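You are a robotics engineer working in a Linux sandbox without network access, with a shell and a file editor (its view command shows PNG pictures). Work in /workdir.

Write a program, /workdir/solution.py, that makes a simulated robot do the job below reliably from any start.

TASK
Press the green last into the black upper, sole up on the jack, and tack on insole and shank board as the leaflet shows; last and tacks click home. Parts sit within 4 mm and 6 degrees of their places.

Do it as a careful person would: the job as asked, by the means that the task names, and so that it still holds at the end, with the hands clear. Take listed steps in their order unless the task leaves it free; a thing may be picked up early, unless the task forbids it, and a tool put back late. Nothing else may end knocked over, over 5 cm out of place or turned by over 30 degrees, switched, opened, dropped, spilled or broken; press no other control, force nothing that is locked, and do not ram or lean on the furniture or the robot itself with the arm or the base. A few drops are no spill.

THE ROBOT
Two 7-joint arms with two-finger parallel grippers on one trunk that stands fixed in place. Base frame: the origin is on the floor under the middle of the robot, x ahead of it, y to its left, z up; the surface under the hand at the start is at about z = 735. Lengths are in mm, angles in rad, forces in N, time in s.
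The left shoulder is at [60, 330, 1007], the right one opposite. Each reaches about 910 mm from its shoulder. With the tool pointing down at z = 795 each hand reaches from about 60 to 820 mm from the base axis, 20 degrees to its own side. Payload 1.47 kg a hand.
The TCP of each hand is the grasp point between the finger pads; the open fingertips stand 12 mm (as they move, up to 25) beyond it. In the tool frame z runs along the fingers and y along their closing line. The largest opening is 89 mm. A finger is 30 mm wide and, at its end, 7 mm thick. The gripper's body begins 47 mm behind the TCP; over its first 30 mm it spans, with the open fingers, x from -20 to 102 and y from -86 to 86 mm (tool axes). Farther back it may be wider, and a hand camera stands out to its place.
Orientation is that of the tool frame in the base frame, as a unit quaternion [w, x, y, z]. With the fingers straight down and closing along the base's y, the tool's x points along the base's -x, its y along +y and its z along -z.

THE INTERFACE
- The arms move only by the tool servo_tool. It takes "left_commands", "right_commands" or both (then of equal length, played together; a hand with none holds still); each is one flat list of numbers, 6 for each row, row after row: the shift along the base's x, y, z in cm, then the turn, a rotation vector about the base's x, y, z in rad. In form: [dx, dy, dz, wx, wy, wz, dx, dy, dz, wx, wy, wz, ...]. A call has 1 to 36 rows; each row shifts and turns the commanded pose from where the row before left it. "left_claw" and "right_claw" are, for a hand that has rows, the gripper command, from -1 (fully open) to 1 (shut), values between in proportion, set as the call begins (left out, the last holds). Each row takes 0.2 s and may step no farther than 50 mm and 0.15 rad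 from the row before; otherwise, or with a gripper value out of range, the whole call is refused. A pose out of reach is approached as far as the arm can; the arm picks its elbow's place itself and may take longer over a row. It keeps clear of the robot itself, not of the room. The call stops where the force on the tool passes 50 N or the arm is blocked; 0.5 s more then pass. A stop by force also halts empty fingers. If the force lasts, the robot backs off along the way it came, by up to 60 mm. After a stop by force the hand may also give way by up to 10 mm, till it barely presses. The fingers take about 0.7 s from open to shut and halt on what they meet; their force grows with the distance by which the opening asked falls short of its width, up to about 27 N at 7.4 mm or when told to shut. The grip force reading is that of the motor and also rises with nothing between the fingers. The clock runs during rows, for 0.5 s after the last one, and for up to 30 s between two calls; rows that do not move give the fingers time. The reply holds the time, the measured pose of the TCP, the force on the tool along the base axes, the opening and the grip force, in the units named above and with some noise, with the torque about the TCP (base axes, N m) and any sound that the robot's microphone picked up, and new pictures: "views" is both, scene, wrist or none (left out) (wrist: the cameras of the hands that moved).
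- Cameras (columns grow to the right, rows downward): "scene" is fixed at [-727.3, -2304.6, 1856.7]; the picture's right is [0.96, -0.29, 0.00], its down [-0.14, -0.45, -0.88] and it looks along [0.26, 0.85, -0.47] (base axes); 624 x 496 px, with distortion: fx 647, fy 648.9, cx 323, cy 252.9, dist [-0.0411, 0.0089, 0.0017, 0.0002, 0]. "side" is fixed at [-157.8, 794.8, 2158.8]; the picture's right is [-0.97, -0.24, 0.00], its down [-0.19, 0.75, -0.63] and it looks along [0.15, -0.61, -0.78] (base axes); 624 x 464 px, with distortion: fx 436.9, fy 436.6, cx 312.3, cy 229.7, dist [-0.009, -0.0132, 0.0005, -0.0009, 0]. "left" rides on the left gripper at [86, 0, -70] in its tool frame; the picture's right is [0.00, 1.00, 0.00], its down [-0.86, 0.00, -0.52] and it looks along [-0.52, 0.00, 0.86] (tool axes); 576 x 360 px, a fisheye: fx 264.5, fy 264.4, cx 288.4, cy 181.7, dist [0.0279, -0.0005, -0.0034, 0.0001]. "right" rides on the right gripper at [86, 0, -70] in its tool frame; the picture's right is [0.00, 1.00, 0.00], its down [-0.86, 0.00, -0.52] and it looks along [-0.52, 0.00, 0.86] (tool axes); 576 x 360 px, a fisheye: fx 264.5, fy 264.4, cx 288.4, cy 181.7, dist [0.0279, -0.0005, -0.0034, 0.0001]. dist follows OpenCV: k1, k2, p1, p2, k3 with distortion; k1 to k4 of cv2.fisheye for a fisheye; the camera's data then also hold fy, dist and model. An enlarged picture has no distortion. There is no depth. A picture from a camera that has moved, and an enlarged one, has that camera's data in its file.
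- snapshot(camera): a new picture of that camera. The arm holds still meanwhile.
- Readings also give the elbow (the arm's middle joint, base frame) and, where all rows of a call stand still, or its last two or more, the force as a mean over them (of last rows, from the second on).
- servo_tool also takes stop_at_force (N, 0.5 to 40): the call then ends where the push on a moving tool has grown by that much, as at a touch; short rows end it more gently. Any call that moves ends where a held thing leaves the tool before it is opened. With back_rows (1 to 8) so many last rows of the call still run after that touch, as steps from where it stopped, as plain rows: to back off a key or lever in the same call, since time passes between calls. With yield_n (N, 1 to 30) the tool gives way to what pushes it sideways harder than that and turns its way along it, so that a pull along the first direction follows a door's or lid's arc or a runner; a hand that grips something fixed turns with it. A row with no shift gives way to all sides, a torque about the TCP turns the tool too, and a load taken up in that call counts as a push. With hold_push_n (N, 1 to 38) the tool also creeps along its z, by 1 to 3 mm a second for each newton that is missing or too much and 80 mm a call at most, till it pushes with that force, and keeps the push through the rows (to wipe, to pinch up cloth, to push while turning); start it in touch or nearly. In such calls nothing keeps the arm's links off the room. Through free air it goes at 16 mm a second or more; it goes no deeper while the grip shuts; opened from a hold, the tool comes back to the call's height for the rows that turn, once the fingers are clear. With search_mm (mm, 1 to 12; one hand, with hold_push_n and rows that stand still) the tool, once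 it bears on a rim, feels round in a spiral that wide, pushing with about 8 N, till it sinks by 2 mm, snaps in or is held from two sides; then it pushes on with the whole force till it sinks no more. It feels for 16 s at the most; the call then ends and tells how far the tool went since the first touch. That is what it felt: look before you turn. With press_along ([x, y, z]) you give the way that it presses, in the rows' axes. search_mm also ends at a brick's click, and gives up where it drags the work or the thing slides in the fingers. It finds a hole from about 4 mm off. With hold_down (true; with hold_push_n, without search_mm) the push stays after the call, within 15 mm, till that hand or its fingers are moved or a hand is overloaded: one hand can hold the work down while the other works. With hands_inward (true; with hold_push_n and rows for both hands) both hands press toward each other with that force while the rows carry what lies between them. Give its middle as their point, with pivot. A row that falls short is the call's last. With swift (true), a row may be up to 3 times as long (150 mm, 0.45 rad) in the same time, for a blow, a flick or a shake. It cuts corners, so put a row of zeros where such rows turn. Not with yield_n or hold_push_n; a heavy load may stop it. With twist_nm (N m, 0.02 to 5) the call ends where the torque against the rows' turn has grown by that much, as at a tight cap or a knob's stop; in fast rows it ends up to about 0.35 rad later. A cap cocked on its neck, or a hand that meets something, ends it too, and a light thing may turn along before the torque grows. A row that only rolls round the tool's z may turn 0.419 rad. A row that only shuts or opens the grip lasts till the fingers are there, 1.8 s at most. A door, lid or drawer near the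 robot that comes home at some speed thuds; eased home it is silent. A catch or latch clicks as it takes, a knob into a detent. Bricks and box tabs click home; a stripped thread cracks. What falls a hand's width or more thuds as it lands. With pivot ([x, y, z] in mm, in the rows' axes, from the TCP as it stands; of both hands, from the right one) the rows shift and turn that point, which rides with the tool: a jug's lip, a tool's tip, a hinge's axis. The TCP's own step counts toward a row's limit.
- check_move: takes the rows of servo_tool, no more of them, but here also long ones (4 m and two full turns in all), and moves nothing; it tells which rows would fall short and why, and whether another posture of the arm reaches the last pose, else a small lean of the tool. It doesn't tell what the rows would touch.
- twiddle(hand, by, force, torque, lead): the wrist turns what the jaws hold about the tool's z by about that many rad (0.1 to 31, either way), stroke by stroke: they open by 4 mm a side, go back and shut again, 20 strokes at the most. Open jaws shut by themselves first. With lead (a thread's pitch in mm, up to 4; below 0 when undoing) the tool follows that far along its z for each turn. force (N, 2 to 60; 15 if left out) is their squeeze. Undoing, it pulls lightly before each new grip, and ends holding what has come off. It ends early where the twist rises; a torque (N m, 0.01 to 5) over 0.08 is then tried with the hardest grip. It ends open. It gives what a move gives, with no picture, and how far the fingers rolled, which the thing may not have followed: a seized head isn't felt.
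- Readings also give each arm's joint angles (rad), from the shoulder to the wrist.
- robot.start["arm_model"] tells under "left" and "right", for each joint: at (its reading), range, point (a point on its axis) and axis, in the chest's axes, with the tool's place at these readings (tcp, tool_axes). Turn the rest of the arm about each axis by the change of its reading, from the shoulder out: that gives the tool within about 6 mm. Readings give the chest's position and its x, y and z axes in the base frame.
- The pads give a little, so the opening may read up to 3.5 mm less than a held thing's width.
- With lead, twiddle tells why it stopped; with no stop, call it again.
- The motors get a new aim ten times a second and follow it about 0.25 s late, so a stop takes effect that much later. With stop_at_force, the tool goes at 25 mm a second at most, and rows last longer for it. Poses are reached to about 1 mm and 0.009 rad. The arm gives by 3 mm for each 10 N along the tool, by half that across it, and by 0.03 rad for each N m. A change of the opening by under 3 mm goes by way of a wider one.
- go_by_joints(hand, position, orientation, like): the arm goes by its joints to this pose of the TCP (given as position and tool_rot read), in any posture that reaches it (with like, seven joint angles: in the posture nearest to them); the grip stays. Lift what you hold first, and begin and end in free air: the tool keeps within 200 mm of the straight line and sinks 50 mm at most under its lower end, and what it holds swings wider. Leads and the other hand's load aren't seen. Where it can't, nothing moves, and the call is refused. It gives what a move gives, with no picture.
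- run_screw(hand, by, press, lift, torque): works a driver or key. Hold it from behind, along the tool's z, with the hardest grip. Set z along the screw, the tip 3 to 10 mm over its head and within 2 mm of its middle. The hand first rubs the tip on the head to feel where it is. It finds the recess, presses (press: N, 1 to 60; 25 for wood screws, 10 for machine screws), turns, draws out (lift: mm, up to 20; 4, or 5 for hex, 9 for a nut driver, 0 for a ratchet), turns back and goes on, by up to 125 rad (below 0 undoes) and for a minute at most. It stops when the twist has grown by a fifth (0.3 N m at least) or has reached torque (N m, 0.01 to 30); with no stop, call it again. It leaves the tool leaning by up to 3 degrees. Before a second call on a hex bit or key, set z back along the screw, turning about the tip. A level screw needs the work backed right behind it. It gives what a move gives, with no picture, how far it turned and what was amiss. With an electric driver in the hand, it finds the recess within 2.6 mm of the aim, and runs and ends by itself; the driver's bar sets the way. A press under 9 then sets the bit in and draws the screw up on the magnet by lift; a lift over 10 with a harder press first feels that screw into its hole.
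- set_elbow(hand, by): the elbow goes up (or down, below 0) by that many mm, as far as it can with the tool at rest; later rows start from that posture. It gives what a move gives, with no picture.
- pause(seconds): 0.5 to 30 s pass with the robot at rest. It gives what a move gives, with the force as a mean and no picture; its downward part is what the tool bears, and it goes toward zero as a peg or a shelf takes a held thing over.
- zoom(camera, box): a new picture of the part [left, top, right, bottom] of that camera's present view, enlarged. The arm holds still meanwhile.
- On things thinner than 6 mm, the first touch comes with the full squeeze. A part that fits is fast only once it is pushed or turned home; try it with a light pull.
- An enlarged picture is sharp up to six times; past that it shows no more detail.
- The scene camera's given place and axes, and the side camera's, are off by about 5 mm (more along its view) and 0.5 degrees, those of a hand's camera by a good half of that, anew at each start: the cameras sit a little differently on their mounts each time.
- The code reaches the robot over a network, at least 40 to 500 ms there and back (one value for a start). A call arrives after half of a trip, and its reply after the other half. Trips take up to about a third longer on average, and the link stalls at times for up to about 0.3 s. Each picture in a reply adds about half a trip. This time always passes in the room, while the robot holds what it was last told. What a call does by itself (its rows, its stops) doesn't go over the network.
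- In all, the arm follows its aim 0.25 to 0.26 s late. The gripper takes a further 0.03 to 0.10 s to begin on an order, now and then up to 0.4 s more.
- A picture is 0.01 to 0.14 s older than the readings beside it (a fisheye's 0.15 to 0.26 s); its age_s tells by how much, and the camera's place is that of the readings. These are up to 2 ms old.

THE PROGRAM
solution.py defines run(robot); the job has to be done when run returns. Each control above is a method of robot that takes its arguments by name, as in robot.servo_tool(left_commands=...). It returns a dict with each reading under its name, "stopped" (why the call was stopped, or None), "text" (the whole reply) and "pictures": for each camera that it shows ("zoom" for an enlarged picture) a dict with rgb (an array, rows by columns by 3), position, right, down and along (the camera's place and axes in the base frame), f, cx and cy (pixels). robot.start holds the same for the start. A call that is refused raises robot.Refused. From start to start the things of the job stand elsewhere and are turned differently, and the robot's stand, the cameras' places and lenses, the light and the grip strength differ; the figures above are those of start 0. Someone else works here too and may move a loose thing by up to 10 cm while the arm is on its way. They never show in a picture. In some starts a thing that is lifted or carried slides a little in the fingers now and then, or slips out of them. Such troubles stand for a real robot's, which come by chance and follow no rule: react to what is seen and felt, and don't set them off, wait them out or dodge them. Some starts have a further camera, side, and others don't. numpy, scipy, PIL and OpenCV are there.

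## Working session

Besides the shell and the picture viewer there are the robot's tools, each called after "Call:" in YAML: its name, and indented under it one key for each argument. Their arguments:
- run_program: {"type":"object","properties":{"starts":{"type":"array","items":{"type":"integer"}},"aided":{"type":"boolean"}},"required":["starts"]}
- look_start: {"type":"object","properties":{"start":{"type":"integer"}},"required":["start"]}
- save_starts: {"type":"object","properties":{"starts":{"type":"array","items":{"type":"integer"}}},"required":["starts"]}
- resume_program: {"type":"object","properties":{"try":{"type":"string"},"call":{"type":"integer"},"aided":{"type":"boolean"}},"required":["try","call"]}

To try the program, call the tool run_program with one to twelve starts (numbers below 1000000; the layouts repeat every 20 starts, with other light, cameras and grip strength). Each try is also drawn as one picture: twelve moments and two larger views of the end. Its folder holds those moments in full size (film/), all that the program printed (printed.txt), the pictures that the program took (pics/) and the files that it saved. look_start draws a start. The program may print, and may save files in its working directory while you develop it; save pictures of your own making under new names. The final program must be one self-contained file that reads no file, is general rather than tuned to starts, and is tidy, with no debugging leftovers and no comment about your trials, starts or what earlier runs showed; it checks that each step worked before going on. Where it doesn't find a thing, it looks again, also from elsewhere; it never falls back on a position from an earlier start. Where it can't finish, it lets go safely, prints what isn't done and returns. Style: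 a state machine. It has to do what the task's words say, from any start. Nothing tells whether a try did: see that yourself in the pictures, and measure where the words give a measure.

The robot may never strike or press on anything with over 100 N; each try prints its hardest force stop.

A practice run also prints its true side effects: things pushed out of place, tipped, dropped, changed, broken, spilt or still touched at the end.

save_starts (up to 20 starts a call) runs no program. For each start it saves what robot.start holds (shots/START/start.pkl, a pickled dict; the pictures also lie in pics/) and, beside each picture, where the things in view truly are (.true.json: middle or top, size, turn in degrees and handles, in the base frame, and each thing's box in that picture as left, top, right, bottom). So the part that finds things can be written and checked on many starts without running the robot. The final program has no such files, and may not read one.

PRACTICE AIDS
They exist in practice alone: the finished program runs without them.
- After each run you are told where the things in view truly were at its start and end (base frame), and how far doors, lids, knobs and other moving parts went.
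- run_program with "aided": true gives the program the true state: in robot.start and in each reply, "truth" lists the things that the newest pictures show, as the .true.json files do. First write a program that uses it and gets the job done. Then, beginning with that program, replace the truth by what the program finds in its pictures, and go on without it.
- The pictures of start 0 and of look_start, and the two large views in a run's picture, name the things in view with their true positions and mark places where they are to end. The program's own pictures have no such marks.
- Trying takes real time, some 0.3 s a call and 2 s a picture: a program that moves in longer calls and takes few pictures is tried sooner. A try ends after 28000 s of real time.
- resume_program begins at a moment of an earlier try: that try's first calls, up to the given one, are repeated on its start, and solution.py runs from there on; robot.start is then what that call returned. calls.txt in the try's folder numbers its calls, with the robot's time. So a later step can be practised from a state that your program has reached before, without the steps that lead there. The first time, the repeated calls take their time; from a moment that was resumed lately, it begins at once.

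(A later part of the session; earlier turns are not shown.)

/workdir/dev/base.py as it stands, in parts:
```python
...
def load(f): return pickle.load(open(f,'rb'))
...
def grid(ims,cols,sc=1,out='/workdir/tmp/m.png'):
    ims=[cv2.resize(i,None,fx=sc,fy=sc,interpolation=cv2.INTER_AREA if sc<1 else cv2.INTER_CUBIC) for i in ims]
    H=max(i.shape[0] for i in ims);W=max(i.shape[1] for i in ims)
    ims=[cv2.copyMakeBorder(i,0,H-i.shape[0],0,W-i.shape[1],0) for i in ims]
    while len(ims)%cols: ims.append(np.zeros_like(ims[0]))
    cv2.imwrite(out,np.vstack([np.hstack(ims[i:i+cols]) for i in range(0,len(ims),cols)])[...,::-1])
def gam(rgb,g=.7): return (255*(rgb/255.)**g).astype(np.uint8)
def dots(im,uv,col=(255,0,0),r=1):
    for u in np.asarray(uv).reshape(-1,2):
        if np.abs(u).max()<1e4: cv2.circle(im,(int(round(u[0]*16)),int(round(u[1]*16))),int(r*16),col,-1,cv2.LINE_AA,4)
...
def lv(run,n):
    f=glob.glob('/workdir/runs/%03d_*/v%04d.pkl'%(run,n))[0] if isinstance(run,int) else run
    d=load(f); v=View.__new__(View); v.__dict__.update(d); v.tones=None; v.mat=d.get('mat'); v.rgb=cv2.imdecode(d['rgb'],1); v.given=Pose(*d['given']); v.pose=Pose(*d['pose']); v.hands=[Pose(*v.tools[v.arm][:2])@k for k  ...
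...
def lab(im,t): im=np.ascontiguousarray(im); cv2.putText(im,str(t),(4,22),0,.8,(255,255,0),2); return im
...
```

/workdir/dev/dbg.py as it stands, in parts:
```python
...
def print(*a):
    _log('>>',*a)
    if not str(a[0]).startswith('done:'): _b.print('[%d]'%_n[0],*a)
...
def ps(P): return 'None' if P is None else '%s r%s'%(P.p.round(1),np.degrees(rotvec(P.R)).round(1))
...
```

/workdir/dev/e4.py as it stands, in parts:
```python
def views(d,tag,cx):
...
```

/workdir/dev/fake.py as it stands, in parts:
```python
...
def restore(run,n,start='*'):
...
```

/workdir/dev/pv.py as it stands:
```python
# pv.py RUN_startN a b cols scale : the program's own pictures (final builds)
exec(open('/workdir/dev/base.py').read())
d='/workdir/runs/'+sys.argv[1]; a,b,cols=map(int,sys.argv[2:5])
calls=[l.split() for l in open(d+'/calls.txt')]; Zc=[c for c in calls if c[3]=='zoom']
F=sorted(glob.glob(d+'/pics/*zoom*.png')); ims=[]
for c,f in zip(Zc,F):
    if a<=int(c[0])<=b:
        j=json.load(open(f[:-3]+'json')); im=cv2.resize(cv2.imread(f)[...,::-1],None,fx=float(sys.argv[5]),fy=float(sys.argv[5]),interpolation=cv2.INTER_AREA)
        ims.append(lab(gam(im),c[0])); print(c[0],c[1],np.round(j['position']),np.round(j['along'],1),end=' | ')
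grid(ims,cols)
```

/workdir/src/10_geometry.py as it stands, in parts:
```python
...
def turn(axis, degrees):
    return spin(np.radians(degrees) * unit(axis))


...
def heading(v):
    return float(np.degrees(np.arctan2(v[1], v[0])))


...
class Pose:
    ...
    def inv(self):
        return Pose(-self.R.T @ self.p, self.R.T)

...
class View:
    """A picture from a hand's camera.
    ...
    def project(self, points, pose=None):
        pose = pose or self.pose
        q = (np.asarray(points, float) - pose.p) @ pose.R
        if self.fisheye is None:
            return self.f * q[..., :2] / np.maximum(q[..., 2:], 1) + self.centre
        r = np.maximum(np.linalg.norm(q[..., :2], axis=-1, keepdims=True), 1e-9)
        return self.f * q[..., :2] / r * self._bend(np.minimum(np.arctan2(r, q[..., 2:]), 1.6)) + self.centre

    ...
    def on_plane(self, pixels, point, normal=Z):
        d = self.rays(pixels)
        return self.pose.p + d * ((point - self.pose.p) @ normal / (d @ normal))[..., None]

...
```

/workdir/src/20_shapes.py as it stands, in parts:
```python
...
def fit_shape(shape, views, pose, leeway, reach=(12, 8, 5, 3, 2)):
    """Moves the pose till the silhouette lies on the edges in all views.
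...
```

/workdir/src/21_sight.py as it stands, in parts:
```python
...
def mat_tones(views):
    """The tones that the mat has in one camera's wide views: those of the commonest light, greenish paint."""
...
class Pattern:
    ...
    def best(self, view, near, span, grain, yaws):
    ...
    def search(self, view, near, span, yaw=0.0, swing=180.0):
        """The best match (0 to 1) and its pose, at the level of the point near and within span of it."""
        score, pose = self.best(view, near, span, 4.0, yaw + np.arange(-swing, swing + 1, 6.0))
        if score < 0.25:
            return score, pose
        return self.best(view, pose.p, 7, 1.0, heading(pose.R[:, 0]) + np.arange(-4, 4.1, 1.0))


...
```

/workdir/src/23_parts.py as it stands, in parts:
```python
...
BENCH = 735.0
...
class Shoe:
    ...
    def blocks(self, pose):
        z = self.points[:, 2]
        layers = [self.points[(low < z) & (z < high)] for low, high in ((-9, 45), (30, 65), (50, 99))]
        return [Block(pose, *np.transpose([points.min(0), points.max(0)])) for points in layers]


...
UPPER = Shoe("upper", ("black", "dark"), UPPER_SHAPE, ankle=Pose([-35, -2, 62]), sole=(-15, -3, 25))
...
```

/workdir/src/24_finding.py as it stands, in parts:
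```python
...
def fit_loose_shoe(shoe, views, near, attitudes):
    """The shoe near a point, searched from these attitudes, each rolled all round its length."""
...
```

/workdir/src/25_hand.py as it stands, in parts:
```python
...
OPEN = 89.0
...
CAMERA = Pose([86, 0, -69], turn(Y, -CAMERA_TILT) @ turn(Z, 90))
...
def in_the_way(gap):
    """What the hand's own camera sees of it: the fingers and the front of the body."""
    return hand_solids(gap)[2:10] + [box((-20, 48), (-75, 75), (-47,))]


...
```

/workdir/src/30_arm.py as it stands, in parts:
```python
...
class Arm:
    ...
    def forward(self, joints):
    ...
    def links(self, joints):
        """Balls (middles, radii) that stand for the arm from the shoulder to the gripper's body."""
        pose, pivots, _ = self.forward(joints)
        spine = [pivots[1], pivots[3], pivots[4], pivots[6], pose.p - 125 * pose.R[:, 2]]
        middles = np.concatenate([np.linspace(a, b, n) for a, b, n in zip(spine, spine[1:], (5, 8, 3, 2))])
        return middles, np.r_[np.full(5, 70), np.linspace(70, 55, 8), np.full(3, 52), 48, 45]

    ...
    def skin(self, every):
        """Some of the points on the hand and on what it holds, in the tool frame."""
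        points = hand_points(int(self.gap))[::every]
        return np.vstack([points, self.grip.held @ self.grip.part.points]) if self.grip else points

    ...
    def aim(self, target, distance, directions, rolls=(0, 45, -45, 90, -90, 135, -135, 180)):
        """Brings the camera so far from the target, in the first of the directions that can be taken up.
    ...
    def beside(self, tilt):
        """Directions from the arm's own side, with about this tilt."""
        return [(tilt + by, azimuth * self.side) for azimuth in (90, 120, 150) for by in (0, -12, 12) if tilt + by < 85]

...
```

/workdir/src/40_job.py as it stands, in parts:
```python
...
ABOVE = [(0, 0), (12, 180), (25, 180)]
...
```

View /workdir/tmp/m.png

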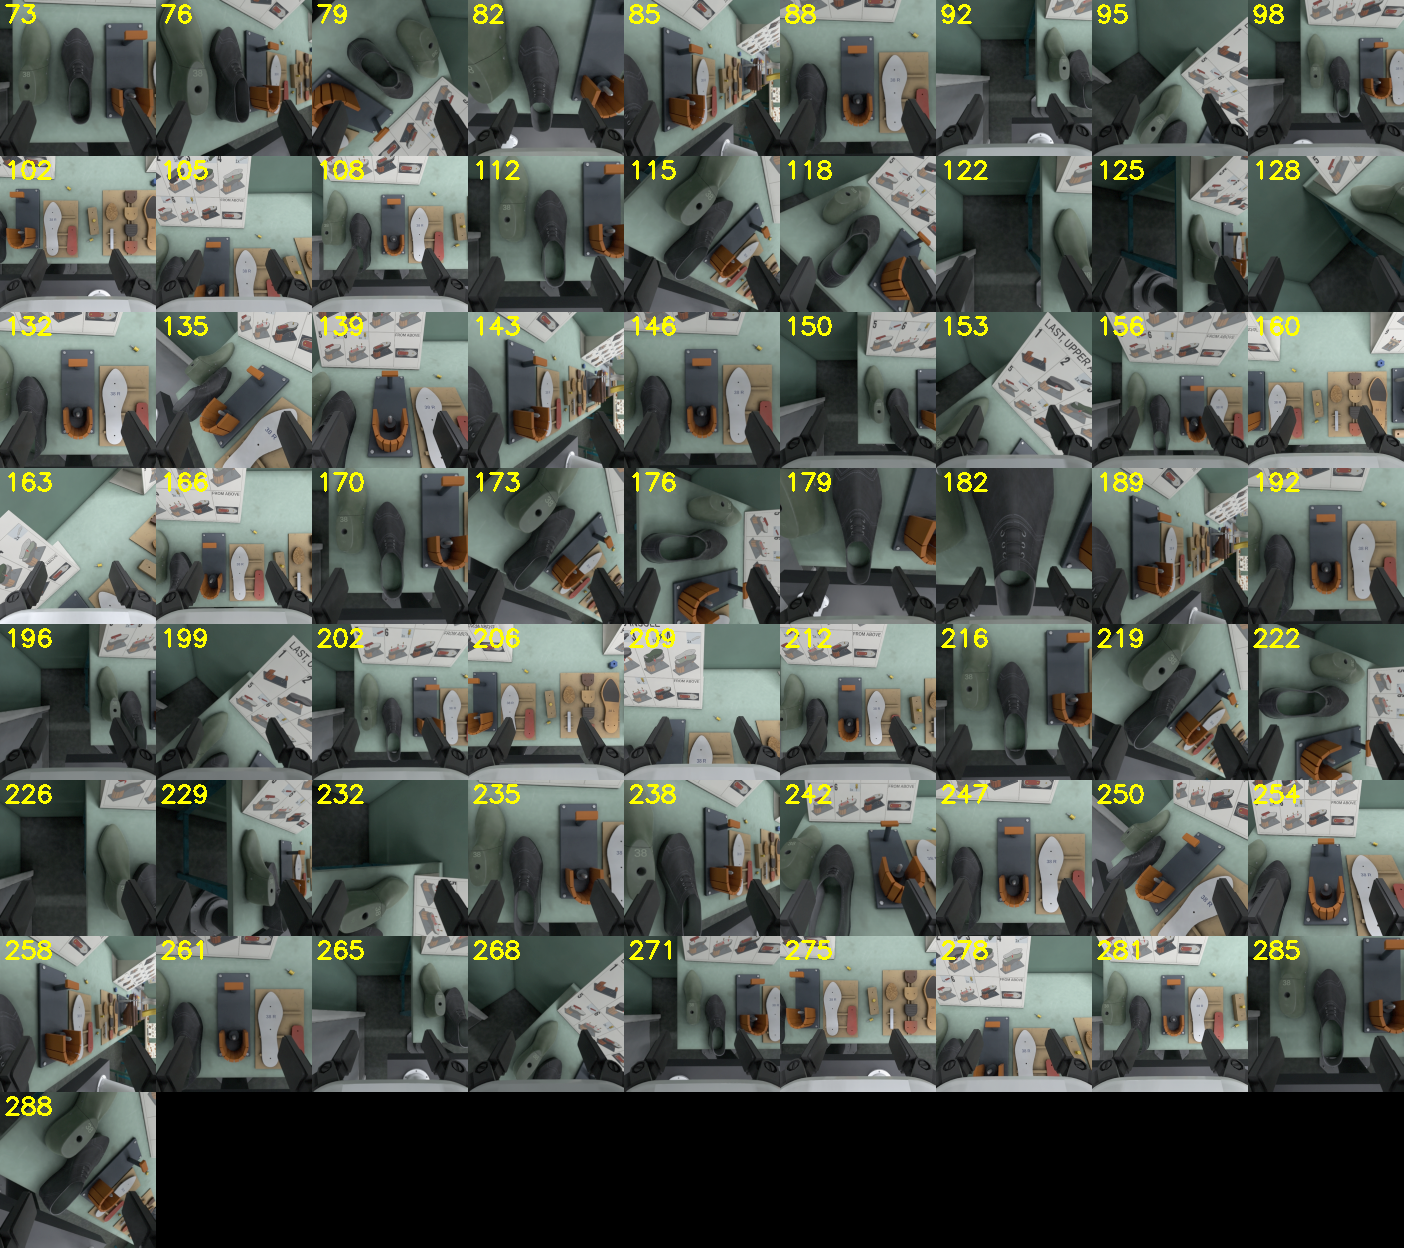

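```bash
cd /workdir; python dev/pv.py 038_start214 284 385 8 0.29; echo; sed -n 285,325p runs/038_start214/calls.txt | tr '\n' ';'
```

```text
285 558.8 [ 373.  172. 1086.] [-0. -0. -1.] | 288 561.9 [ 372.  371. 1014.] [ 0.  -0.6 -0.8] | 291 567.0 [ 173.  171. 1013.] [ 0.6  0.  -0.8] | 294 578.9 [ 472.  464. 1087.] [ 0.  0. -1.] | 298 584.5 [ 459.  253. 1002.] [-0.  -0.8 -0.6] | 301 589.5 [ 459.    7. 1130.] [ 0.  0. -1.] | 305 598.2 [ 500.  340. 1136.] [-0.  0. -1.] | 308 603.4 [ 561.  220. 1099.] [ 0.4  0.  -0.9] | 311 607.6 [ 530.  111. 1136.] [ 0.  0. -1.] | 315 613.3 [ 500. -340. 1134.] [-0.  0. -1.] | 318 618.5 [ 560. -181. 1096.] [ 0.4  0.  -0.9] | 321 622.7 [ 530.  -90. 1134.] [-0.  0. -1.] | 325 632.4 [ 377.  159. 1086.] [ 0.  0. -1.] | 328 635.6 [ 377.  359. 1014.] [ 0.  -0.6 -0.8] | 331 642.4 [ 178.  158. 1014.] [ 0.6  0.  -0.8] | 334 654.2 [414. 154. 938.] [-0.5  0.  -0.9] | 337 659.6 [415. 156. 868.] [-0.5 -0.  -0.9] | 344 674.9 [ 455.   18. 1235.] [ 0.   0.4 -0.9] | 347 680.1 [ 455. -146. 1041.] [-0.   1.  -0.3] | 357 704.0 [459. 302. 994.] [-0.  -1.  -0.2] | 360 707.6 [ 460.  237. 1136.] [-0.  -0.8 -0.6] | 368 723.9 [ 459.  253. 1002.] [-0.  -0.8 -0.6] | 371 729.2 [ 458.    6. 1130.] [ 0. -0. -1.] | 374 735.1 [ 484.  255. 1086.] [-0.  0. -1.] | 377 739.2 [ 484.  455. 1014.] [-0.  -0.6 -0.8] | 380 743.7 [ 284.  255. 1014.] [ 0.6 -0.  -0.8] | 383 754.3 [568. 265. 915.] [-0.7 -0.  -0.7] | 
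285 558.8 s zoom;286 560.5 s go_by_joints;287 561.7 s pause;288 561.9 s zoom;289 565.6 s go_by_joints;290 566.8 s pause;291 567.0 s zoom;292 577.4 s go_by_joints;293 578.6 s pause;294 578.9 s zoom;295 581.0 s go_by_joints;296 583.0 s go_by_joints;297 584.2 s pause;298 584.5 s zoom;299 588.1 s go_by_joints;300 589.3 s pause;301 589.5 s zoom;302 594.9 s go_by_joints;303 596.8 s go_by_joints;304 598.0 s pause;305 598.2 s zoom;306 602.0 s go_by_joints;307 603.2 s pause;308 603.4 s zoom;309 606.2 s go_by_joints;310 607.4 s pause;311 607.6 s zoom;312 609.9 s go_by_joints;313 611.9 s go_by_joints;314 613.1 s pause;315 613.3 s zoom;316 617.1 s go_by_joints;317 618.3 s pause;318 618.5 s zoom;319 621.2 s go_by_joints;320 622.5 s pause;321 622.7 s zoom;322 625.0 s go_by_joints;323 631.0 s go_by_joints;324 632.2 s pause;325 632.4 s zoom;
```

View /workdir/tmp/m.png

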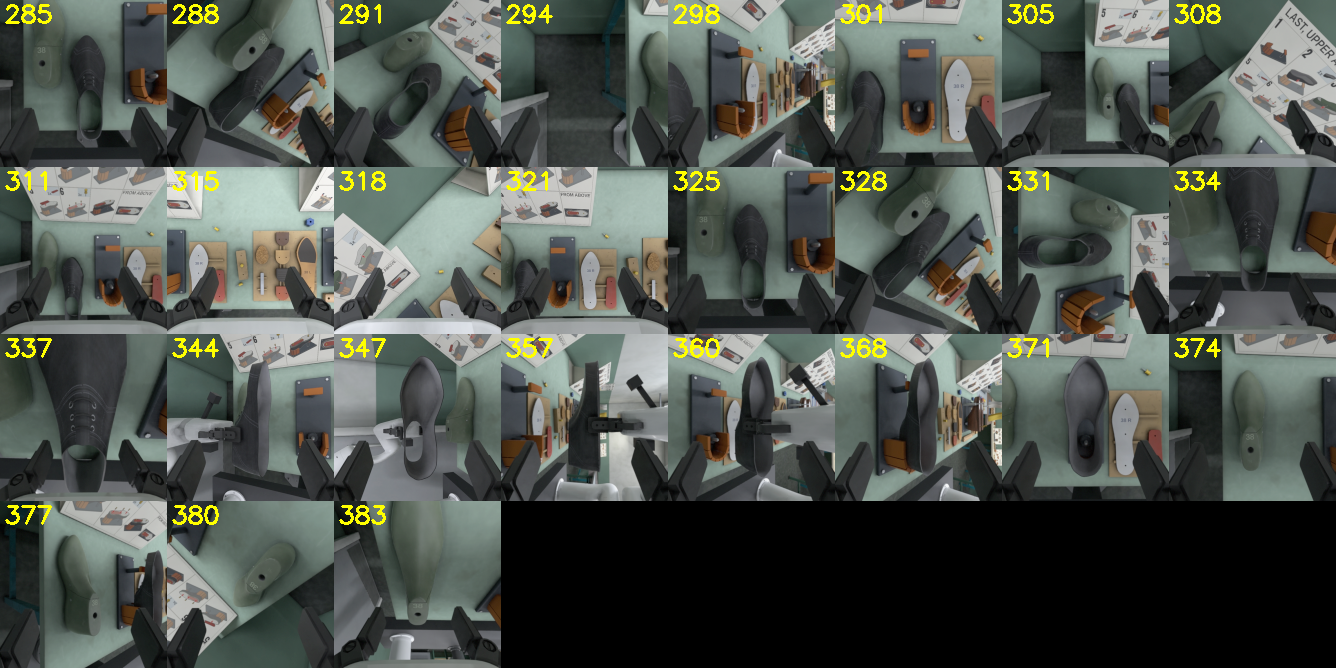

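```bash
cd /workdir; cat >> dev/base.py <<'E'
def pviews(name):
    "views of a final-build try, by call number (no mount correction)"
    d='/workdir/runs/'+name; Zc=[int(l.split()[0]) for l in open(d+'/calls.txt') if l.split()[3]=='zoom']; V={}
    for n,f in zip(Zc,sorted(glob.glob(d+'/pics/*zoom*.png'))):
        j=json.load(open(f[:-3]+'json')); j['rgb']=np.ascontiguousarray(cv2.imread(f)[...,::-1])
        P=Pose(j['position'],Rotation.from_matrix(np.c_[j['right'],j['down'],j['along']]).as_matrix())
        V[n]=View(j,P,Pose(),None,[P@CAMERA.inv@k for k in in_the_way(OPEN)]); V[n].n=n
    W=list(V.values()); V['left'],V['right']=mat_tones(W[:3]),mat_tones(W[3:6])
    for v in W: v.mat=V['left']
    return V
E
cat > tmp/t7.py <<'E'
exec(open('/workdir/dev/base.py').read())
V=pviews('038_start214'); ims=[]
for n in (196,92,294,125,229,305):
    v=V[n]; im=np.ascontiguousarray(gam(v.rgb,.5))
    for y in (600,700,800,900,1000):
        dots(im,v.project(np.c_[np.arange(-200,1100,25),np.full(52,y),np.zeros(52)]),(255,0,0) if y!=800 else (255,255,0),1.2)
    ims.append(lab(im,n))
grid(ims,3,.75)
E
python tmp/t7.py
```

```text
(no output)
```

View /workdir/tmp/m.png

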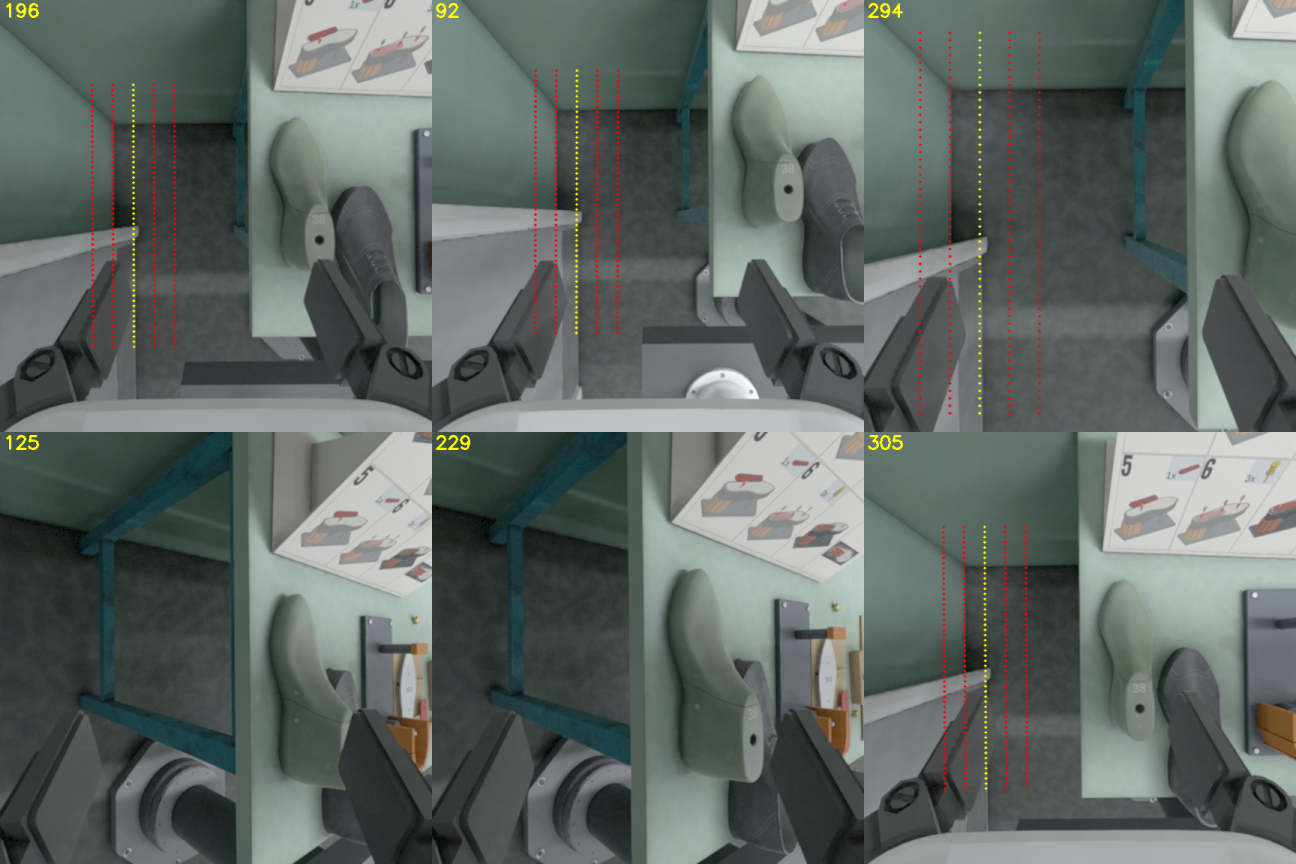

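```bash
cd /workdir; cat > tmp/t8.py <<'E'
exec(open('/workdir/dev/fake.py').read())
job=restore(37,int(sorted(glob.glob('/workdir/runs/037_start203/s0*.bin'))[2][-8:-4]),203)
job.blocks={k:v for k,v in job.blocks.items() if k in('mast','bench')}; job.cell.blocks=job.blocks
arm=job.left
for t in ((472,464),(539,426),(514,368),(484,255)):
    t=np.r_[t,775.]; arm.aim(t,310,ABOVE); q0=arm.joints; arm.aim(t,310,arm.beside(40)); best=None
    for q in np.linspace(q0,arm.joints,10):
        m,r=arm.links(q); P=arm.forward(q)[0]@arm.skin(1); i=(m[:,1]+r).argmax()
        if best is None or m[i,1]+r[i]>best[0]: best=(m[i,1]+r[i],i,m[i],P[P[:,1].argmax()])
    print(t,best,arm.joints)
ims=[]
for s in (200,202,203,207,208,211):
    job=restore(37,int(sorted(glob.glob('/workdir/runs/037_start%d/s0*.bin'%s))[2][-8:-4]),s); J=job.jack.p*[1,1,0]
    v=lv(sorted(glob.glob('/workdir/runs/037_start%d/v0*.pkl'%s))[0],0); im=np.ascontiguousarray(gam(v.rgb,.5))
    for y in (775,895): dots(im,v.project(J+np.c_[np.arange(-600,445,25),np.full(42,y),np.zeros(42)]),(255,0,0),1.2)
    dots(im,v.project(J+np.c_[np.full(30,445),np.linspace(300,895,30),np.zeros(30)]),(255,0,0),1.2)
    ims.append(lab(im,s)); print(s,ps(job.jack))
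grid(ims,3,.7)
print([np.round(load('/workdir/shots/%d/start.pkl'%s)['left_position']).tolist() for s in range(20)])
E
python tmp/t8.py
```

```text
[472. 464. 775.] (np.float64(731.0962425113772), np.int64(15), array([ 356.68,  679.1 , 1031.43]), array([ 390.78,  732.31, 1013.99])) [-0.67  0.15 -0.33  2.12  0.91  1.32 -1.25]
[539. 426. 775.] (np.float64(693.1079233312792), np.int64(15), array([ 423.67,  641.11, 1031.43]), array([ 457.77,  694.32, 1013.99])) [-0.57  0.18 -0.26  2.09  0.99  1.21 -1.16]
[514. 368. 775.] (np.float64(635.1136039504653), np.int64(15), array([ 398.67,  583.11, 1031.44]), array([ 432.77,  636.33, 1014.  ])) [-0.47 -0.   -0.28  2.31  1.    1.11 -1.15]
[484. 255. 775.] (np.float64(522.132535024489), np.int64(15), array([ 368.66,  470.13, 1031.47]), array([ 402.76,  523.35, 1014.03])) [-0.25 -0.33 -0.25  2.65  1.06  0.88 -1.03]
200 [654.5 105.5 735. ] r[0. 0. 0.]
202 [405.3 154.8 735. ] r[0. 0. 0.]
203 [555.4   4.6 735. ] r[0. 0. 0.]
207 [455.2 204.7 735. ] r[0. 0. 0.]
208 [405.3 205.5 735. ] r[0. 0. 0.]
211 [554.8   5.2 735. ] r[0. 0. 0.]
[[343.0, 613.0, 1019.0], [442.0, 135.0, 1058.0], [344.0, 187.0, 1114.0], [389.0, 42.0, 1060.0], [375.0, 113.0, 1076.0], [426.0, 297.0, 1036.0], [403.0, 228.0, 1031.0], [439.0, 234.0, 1014.0], [442.0, 286.0, 1043.0], [406.0, 222.0, 1042.0], [419.0, 196.0, 1061.0], [385.0, 70.0, 1090.0], [440.0, 145.0, 1056.0], [400.0, 233.0, 1094.0], [462.0, 29.0, 1044.0], [446.0, 123.0, 1058.0], [449.0, 113.0, 1027.0], [419.0, 331.0, 1027.0], [374.0, 117.0, 1085.0], [391.0, 248.0, 1055.0]]
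```

View /workdir/tmp/m.png

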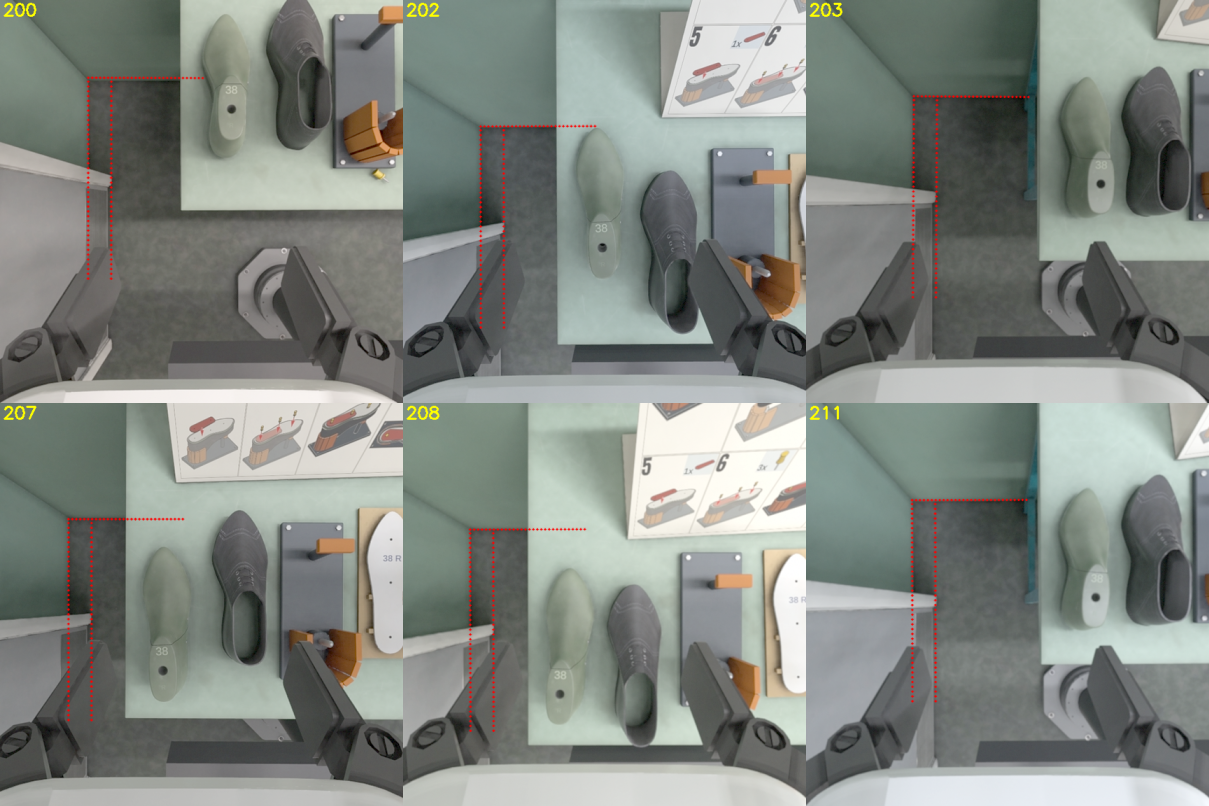

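```bash
cd /workdir; cat > tmp/t9.py <<'E'
exec(open('/workdir/dev/base.py').read())
V=pviews('038_start214'); ims=[]
for wide,close in (((92,95,98,102,105,108),(112,115,118)),((150,153,156,160,163,166),(170,173,176)),((196,199,202,206,209,212),(216,219,222)),((265,268,271,275,278,281),(285,288,291)),((305,308,311,315,318,321),(325,328,331))):
    for n in wide[3:]: V[n].mat=V['right']
    found=sorted([UPPER.pattern.search(V[n],V[n].on_plane(V[n].centre,BENCH*Z),320) for n in wide],key=first,reverse=True)
    print([(round(s,2),ps(p)) for s,p in found[:4]])
    rough=found[0][1]; views=[V[n] for n in close]; near=np.r_[rough.p[:2],BENCH+40]
    att=[turn(Z, heading(rough.R[:, 0]) + yaw) for yaw in (0, 15, -15, 180, 195, 165)]
    fits=fit_loose_shoe(UPPER,views,near,att),fit_shape(UPPER.solid,views,rough,[8,8,8,6,6,6])
    s2,r2=UPPER.pattern.search(views[0],rough.p,50)
    fits+=(fit_shape(UPPER.solid,views,r2,[8,8,8,6,6,6]),fit_shape(UPPER.solid,views,r2,[8,8,.5,.5,.5,6]),fit_shape(UPPER.solid,views,rough,[8,8,.5,.5,.5,6]))
    fits+=(fit_shape(UPPER.solid,views,max(fits[:2],key=first)[1],[8,8,8,6,6,6]),)
    print('  close search',round(s2,2),ps(r2))
    for a,p in fits: print('   ',round(a,2),ps(p))
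E
python tmp/t9.py
```

```text
[(0.62, '[378.8 169.6 735. ] r[ 0.  0. -2.]'), (0.57, '[376.5 144.6 735. ] r[0. 0. 5.]'), (0.56, '[372. 157. 735.] r[0. 0. 4.]'), (0.4, '[ 214.  -187.9  735. ] r[ 0.  0. 90.]')]
  close search 0.55 [370.8 154.6 735. ] r[0. 0. 4.]
    0.37 [368.1 148.5 778.2] r[-162.5  -14.3    1.7]
    0.19 [379.5 163.8 736.8] r[-3.5  2.8 -6.2]
    0.68 [372.9 151.2 736. ] r[-0.7  0.6  2.6]
    0.66 [372.9 151.3 735.4] r[-0.2  0.3  2.6]
    0.2 [374.3 168.6 734.9] r[-0.   0.  -7.5]
    0.35 [368.2 148.3 779.7] r[-161.6  -14.6    2.2]
[(0.56, '[381.2 154.3 735. ] r[0. 0. 3.]'), (0.5, '[574.2 367.2 735. ] r[0. 0. 8.]'), (0.48, '[506.9 372.4 735. ] r[  0.   0. 178.]'), (0.35, '[446.9  93.2 735. ] r[ 0.  0. 76.]')]
  close search 0.55 [370.2 153.3 735. ] r[0. 0. 4.]
    0.65 [373.  151.4 736.6] r[ 0.4 -0.1  2.7]
    0.66 [373.1 151.4 736.5] r[ 0.3 -0.1  2.7]
    0.65 [372.9 151.4 736.6] r[ 0.4 -0.2  2.7]
    0.63 [373.  151.1 735.6] r[0.  0.  2.8]
    0.64 [373.  151.1 735.6] r[0.  0.  2.8]
    0.67 [373.  151.5 736.6] r[ 0.4 -0.1  2.7]
[(0.57, '[382.2 157.3 735. ] r[ 0.  0. 14.]'), (0.53, '[510.6 365.9 735. ] r[0. 0. 3.]'), (0.38, '[378.3 140.3 735. ] r[0. 0. 6.]'), (0.36, '[517.2 403.8 735. ] r[  -0.   -0. -157.]')]
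  close search 0.52 [362.2 158.3 735. ] r[0. 0. 2.]
    0.21 [437.2 176.6 767.7] r[  21.5 -146.    45.2]
    0.26 [374.1 153.1 734.3] r[-4.7 -4.5  8.7]
    0.59 [364.2 154.8 736.1] r[-0.5 -0.2  1.7]
    0.61 [364.4 154.6 735.4] r[-0.1  0.   1.5]
    0.58 [367.1 154.5 735.2] r[0.1 0.1 1.4]
    0.58 [364.3 154.7 736.1] r[-0.7 -0.2  1.7]
[(0.6, '[369.1 172.3 735. ] r[ 0.  0. -4.]'), (0.56, '[364.7 160.3 735. ] r[0. 0. 3.]'), (0.56, '[367.9 148.4 735. ] r[0. 0. 3.]'), (0.4, '[470.5 460.4 735. ] r[  -0.   -0. -176.]')]
  close search 0.51 [363.1 158.3 735. ] r[0. 0. 3.]
    0.23 [436.  183.6 743.1] r[55.2  1.9 -8.7]
    0.21 [363.4 170.1 742.1] r[-3.   3.3 -7.9]
    0.69 [364.1 154.6 735.5] r[-0.4  0.5  1.3]
    0.67 [364.  154.7 735.2] r[-0.1  0.3  1.3]
    0.22 [364.5 170.3 735. ] r[-0.   0.1 -7.3]
    0.25 [436.2 184.1 743.7] r[55.1  1.2 -7.1]
[(0.55, '[373.3 157.1 735. ] r[0. 0. 2.]'), (0.5, '[572.8 367.1 735. ] r[0. 0. 8.]'), (0.48, '[505.3 373.1 735. ] r[  0.   0. 177.]'), (0.35, '[390.8 178.9 735. ] r[  0.   0. -27.]')]
  close search 0.51 [362.3 158.1 735. ] r[0. 0. 2.]
    0.61 [364.6 155.1 736.5] r[ 0.5 -0.1  1.2]
    0.61 [364.6 155.  736.5] r[ 0.4 -0.1  1.2]
    0.6 [364.6 155.1 736.5] r[ 0.5 -0.1  1.3]
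    0.59 [364.4 154.6 735.5] r[-0.   0.1  1.3]
    0.6 [364.6 154.6 735.5] r[-0.   0.1  1.3]
    0.63 [364.6 155.  736.5] r[ 0.4 -0.1  1.2]
```

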